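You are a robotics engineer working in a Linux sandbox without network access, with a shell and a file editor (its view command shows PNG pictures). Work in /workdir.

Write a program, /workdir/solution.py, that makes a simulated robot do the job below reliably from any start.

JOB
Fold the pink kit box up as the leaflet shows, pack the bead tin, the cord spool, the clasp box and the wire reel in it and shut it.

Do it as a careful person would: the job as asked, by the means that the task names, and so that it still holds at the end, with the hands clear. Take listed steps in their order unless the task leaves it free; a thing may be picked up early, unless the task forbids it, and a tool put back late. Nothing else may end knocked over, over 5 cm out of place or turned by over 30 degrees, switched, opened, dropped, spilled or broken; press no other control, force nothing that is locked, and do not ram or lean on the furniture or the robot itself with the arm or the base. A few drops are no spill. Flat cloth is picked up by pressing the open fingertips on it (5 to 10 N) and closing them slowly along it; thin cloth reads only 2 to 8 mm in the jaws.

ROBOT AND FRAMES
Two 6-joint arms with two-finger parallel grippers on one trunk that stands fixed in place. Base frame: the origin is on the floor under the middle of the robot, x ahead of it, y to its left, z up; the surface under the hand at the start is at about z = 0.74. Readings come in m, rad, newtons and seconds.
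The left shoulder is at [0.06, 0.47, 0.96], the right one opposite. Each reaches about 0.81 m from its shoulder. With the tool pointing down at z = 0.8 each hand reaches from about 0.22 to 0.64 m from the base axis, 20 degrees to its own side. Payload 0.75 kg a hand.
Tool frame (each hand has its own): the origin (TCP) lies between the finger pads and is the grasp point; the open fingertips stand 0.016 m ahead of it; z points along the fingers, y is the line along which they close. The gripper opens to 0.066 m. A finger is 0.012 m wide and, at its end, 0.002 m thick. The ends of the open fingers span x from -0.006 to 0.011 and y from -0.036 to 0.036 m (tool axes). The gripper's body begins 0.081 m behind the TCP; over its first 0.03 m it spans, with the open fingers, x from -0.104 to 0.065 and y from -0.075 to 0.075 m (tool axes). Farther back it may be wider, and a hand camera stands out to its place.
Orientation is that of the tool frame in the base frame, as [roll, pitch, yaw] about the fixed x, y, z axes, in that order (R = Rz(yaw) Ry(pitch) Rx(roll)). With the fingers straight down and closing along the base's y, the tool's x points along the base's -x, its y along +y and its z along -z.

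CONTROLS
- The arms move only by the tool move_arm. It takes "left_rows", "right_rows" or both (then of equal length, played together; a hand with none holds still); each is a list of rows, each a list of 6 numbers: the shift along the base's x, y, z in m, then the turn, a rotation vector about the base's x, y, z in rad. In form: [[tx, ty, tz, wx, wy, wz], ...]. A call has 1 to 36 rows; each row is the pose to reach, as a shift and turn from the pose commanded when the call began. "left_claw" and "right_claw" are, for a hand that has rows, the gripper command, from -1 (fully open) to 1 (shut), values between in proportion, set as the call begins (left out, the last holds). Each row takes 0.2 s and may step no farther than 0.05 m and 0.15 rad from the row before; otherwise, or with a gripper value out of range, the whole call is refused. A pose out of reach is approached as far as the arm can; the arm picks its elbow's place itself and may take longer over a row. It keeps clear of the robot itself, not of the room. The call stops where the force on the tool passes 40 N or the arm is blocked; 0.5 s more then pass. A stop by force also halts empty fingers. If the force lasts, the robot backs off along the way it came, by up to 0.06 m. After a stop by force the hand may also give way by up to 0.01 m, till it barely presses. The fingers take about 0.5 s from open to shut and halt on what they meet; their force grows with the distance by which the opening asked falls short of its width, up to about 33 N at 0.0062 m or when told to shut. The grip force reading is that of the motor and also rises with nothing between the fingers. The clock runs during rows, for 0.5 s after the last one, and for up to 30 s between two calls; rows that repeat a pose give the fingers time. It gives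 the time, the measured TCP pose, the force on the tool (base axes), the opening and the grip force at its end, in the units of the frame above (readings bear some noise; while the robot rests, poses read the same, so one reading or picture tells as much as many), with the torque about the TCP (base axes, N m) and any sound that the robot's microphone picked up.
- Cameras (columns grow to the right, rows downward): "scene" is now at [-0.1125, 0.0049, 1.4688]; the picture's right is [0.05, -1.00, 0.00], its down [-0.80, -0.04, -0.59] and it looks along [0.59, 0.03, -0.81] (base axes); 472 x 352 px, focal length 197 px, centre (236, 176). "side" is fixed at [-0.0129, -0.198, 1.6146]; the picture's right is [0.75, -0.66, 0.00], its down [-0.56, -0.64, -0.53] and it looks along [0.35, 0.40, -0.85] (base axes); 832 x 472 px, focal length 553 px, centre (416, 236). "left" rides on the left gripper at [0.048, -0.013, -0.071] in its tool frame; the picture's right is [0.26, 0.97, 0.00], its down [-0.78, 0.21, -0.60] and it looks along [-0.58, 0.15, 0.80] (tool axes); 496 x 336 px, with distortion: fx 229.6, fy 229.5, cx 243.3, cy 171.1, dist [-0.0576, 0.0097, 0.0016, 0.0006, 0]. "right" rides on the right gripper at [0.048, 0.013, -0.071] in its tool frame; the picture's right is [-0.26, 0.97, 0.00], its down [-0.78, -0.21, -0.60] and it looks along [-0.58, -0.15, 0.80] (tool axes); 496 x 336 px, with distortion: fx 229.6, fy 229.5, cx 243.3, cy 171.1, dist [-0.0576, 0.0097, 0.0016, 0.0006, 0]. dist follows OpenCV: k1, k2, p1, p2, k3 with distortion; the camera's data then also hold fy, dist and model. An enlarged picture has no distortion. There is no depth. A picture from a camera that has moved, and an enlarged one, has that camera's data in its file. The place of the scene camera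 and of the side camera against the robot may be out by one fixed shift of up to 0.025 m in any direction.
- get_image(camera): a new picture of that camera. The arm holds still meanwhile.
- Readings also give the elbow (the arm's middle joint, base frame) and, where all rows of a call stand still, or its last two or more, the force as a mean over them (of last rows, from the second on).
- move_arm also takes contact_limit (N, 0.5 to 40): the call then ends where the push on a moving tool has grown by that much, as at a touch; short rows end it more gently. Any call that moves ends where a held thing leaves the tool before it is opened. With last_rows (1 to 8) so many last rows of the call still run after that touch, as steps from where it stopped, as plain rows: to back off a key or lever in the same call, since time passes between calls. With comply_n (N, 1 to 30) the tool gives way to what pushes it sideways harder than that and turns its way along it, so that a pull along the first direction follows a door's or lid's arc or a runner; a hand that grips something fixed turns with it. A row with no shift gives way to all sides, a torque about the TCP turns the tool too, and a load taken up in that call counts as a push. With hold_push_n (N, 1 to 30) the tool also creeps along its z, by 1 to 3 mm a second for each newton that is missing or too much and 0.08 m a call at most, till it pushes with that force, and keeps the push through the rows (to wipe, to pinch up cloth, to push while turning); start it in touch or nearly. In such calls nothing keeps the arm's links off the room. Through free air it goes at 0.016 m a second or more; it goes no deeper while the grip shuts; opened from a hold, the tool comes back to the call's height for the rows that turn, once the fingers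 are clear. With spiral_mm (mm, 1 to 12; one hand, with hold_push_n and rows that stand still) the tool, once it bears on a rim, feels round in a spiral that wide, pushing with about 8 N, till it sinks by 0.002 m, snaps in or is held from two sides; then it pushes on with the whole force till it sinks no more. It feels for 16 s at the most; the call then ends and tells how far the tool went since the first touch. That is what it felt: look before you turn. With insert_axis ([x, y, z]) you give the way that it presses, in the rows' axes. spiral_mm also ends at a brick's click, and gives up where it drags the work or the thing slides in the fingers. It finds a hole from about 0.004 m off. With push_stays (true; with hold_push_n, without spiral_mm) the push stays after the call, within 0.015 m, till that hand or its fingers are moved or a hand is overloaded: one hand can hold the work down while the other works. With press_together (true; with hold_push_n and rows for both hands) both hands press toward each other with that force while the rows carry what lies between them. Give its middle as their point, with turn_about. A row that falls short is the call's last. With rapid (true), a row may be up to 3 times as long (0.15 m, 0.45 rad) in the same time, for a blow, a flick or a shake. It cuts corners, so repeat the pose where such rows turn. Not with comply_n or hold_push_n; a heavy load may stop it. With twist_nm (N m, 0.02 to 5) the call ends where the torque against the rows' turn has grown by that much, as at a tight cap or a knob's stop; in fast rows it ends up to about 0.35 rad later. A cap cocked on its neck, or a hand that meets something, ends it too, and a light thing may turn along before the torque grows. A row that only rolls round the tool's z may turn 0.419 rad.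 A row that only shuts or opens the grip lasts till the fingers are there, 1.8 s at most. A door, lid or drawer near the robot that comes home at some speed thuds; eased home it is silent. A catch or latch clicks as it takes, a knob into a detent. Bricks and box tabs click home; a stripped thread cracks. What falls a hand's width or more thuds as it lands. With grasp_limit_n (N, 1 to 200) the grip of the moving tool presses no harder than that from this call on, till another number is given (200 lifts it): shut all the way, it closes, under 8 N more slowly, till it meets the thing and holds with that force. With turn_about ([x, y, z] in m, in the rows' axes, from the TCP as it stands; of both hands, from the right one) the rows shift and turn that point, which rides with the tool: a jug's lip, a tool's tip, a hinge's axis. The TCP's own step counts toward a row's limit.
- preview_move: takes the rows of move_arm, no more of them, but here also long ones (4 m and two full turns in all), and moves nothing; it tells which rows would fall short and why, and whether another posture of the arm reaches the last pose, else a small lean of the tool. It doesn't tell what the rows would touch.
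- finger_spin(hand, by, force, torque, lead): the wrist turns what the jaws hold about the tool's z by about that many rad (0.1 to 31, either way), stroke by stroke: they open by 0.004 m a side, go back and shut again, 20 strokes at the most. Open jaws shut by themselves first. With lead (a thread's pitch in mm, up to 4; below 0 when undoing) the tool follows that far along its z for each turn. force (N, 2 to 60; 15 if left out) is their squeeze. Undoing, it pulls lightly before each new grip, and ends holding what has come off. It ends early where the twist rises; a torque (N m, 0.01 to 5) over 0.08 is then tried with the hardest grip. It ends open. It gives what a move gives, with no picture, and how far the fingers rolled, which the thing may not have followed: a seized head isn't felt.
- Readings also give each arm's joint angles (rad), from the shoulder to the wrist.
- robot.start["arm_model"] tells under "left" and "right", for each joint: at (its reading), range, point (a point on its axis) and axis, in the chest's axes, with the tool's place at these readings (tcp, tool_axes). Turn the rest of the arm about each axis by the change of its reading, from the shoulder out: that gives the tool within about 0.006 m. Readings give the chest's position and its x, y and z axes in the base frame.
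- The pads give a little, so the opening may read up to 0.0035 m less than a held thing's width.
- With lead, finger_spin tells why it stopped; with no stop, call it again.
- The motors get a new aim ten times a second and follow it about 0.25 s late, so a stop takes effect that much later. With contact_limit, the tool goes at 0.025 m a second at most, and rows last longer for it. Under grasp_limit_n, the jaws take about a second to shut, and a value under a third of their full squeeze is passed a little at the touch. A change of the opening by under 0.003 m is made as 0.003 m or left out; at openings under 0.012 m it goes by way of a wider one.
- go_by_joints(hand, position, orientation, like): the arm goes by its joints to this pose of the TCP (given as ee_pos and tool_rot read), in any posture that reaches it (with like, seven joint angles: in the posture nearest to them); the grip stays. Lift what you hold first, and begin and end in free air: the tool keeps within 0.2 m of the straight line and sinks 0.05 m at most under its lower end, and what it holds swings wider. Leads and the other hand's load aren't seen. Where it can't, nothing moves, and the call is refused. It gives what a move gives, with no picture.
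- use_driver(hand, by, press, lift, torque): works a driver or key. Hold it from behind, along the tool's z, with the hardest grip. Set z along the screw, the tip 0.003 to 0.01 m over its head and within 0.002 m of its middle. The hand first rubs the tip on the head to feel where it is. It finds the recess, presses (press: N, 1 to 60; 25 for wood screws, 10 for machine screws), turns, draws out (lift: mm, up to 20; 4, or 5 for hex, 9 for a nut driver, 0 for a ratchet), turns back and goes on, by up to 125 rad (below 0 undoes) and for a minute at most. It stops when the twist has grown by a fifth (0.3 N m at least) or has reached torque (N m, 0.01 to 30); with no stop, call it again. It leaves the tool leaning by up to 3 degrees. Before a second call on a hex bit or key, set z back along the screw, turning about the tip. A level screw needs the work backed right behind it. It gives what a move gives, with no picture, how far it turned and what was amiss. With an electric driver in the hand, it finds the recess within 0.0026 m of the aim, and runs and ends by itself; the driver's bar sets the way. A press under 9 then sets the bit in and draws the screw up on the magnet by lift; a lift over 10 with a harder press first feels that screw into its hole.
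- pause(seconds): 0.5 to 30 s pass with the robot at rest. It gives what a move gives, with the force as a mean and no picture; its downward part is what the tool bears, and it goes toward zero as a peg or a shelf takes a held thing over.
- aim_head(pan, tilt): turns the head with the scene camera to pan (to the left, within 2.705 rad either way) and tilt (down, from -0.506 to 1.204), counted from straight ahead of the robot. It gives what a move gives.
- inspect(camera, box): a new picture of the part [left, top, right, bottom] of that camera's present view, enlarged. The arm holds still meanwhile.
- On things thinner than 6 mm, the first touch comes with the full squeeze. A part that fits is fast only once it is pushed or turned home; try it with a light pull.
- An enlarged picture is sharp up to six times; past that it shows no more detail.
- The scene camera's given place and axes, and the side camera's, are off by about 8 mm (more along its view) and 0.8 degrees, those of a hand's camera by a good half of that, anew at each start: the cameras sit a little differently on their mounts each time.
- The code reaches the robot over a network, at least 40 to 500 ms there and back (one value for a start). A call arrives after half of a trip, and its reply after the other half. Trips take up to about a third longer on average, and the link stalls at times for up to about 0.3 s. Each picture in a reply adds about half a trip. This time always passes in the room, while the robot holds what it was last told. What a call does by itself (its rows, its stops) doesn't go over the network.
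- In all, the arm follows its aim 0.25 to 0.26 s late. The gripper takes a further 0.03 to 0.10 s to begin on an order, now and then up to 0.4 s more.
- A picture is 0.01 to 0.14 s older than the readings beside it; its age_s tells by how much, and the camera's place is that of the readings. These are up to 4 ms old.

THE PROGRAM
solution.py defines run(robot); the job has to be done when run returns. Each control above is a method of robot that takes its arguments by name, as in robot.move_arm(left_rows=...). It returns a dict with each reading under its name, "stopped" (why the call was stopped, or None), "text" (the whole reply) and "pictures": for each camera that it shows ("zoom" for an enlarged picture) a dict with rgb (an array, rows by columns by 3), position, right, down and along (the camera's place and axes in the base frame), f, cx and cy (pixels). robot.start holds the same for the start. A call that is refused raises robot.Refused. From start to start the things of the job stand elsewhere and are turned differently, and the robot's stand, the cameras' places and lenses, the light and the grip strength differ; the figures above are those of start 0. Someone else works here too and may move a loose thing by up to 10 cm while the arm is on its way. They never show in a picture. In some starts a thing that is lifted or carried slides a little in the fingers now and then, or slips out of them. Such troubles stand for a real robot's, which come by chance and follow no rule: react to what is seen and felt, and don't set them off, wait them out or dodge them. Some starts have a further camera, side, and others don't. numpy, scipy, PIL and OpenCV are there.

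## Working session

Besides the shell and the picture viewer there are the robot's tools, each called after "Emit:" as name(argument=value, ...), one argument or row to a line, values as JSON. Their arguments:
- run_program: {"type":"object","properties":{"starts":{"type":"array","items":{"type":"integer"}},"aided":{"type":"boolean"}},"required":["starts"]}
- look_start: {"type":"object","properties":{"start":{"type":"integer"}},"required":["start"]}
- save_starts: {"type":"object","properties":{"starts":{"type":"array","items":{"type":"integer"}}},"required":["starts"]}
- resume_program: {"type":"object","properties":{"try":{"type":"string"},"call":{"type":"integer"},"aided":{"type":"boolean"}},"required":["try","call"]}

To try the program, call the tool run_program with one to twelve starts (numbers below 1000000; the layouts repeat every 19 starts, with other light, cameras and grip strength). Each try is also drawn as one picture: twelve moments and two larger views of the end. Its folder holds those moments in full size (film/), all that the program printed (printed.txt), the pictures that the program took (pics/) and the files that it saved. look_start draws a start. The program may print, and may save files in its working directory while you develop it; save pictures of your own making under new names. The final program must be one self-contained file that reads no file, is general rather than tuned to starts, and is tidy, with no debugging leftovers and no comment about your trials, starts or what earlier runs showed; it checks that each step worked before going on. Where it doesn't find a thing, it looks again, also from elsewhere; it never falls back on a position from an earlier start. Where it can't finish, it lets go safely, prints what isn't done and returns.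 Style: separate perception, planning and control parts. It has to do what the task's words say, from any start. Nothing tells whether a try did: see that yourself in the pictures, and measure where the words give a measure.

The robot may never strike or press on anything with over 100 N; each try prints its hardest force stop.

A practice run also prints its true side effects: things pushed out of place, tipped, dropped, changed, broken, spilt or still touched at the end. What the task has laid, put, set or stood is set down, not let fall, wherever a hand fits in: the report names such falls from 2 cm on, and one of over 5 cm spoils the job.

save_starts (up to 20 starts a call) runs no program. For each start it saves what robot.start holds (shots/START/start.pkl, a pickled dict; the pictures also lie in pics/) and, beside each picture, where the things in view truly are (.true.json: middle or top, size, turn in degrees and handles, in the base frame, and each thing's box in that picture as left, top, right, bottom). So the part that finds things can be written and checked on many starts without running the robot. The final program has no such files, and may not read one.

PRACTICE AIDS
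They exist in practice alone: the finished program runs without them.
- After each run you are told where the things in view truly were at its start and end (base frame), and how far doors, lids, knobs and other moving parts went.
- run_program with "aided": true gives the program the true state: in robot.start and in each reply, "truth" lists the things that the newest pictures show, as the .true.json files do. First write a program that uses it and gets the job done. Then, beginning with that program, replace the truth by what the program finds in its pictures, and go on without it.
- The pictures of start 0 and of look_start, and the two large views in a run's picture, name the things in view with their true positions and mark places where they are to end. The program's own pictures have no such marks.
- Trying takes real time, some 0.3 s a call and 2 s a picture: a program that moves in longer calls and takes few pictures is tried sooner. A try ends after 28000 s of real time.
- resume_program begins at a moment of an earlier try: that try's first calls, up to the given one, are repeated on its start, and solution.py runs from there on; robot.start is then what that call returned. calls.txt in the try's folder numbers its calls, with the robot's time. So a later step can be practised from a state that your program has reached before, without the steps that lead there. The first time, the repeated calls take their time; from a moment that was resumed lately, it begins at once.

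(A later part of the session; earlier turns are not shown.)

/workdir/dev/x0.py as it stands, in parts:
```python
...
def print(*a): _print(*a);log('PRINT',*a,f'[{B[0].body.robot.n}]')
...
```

```bash
cd /workdir && cp solution.py dev/final_102.py && python3 -c "import ast;ast.parse(open('solution.py').read());print('ok')" && wc -l solution.py && ls -d runs/102* && ls runs/102_start434 && tail -20 runs/102_start434/printed.txt; grep -nE "open\(|np\.load|pickle|imread|imwrite|truth" solution.py | head
```

```text
ok
1997 solution.py
runs/102_start431
runs/102_start432
runs/102_start433
runs/102_start434
runs/102_start435
runs/102_start436
runs/102_start437
runs/102_start438
runs/102_start439
runs/102_start441
runs/102_start442
runs/102_start448
calls.txt
film
film.png
pics
printed.txt
solution.py
Trouble trying to fold the right side up: a move was cut short: stopped in row 6 (left hand): the held thing left the tool; the commanded pose is now the measured one
The box is folded, packed and shut.
```

View /workdir/runs/102_start434/film.png

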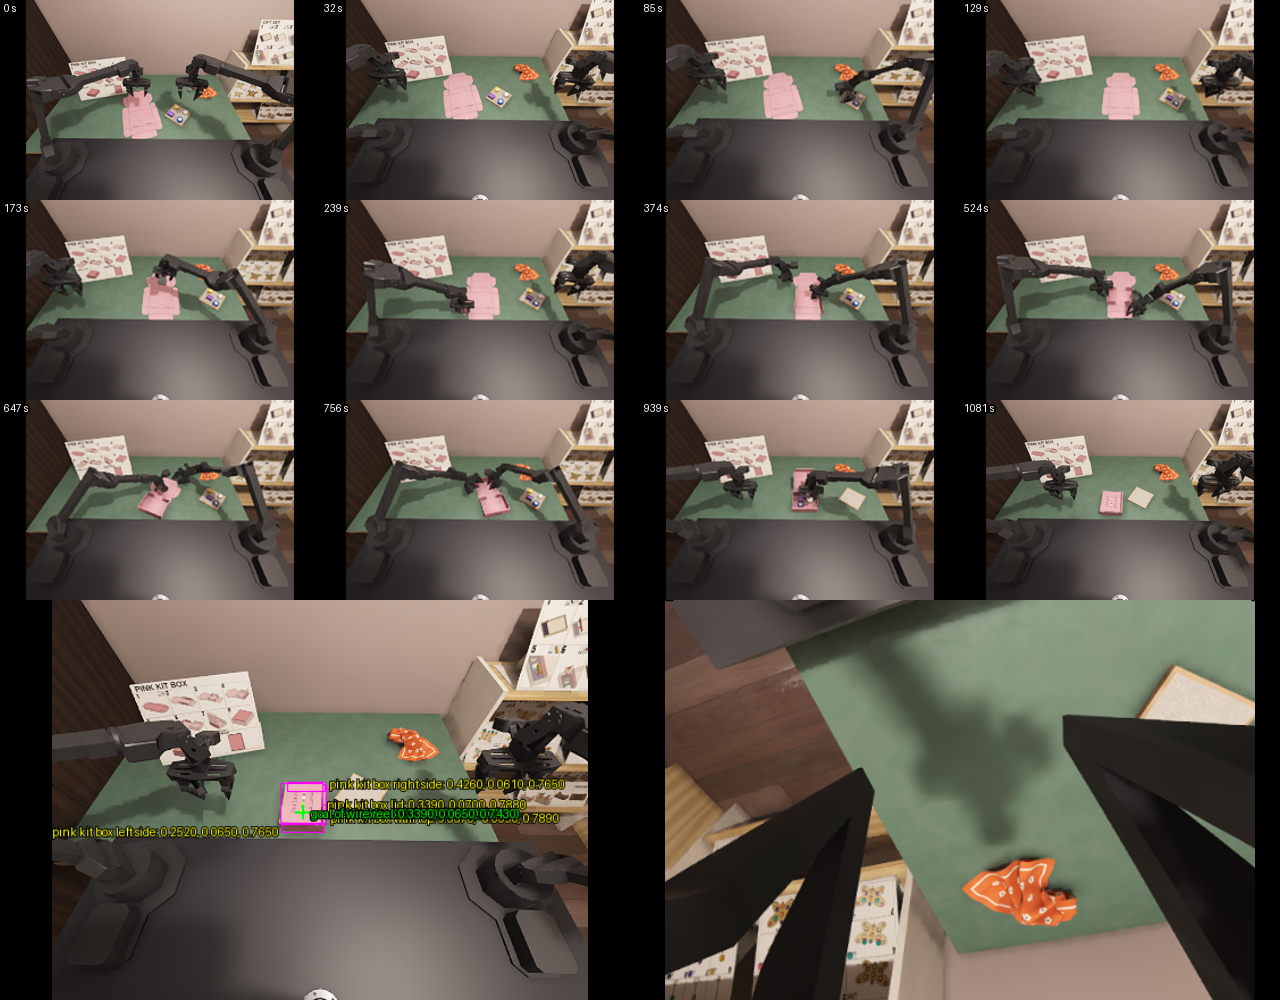

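```bash
cd /workdir && for d in runs/102_start*; do cmp -s solution.py $d/solution.py && echo "$d same: $(tail -1 $d/printed.txt) ($(wc -l < $d/printed.txt) lines)" || echo "$d DIFFERS"; done
```

```text
runs/102_start431 same: The box is folded, packed and shut. (1 lines)
runs/102_start432 same: The box is folded, packed and shut. (1 lines)
runs/102_start433 same: The box is folded, packed and shut. (1 lines)
runs/102_start434 same: The box is folded, packed and shut. (2 lines)
runs/102_start435 same: The box is folded, packed and shut. (1 lines)
runs/102_start436 same: The box is folded, packed and shut. (1 lines)
runs/102_start437 same: The box is folded, packed and shut. (1 lines)
runs/102_start438 same: The box is folded, packed and shut. (1 lines)
runs/102_start439 same: The box is folded, packed and shut. (1 lines)
runs/102_start441 same: The box is folded, packed and shut. (1 lines)
runs/102_start442 same: The box is folded, packed and shut. (1 lines)
runs/102_start448 same: The box is folded, packed and shut. (1 lines)
```

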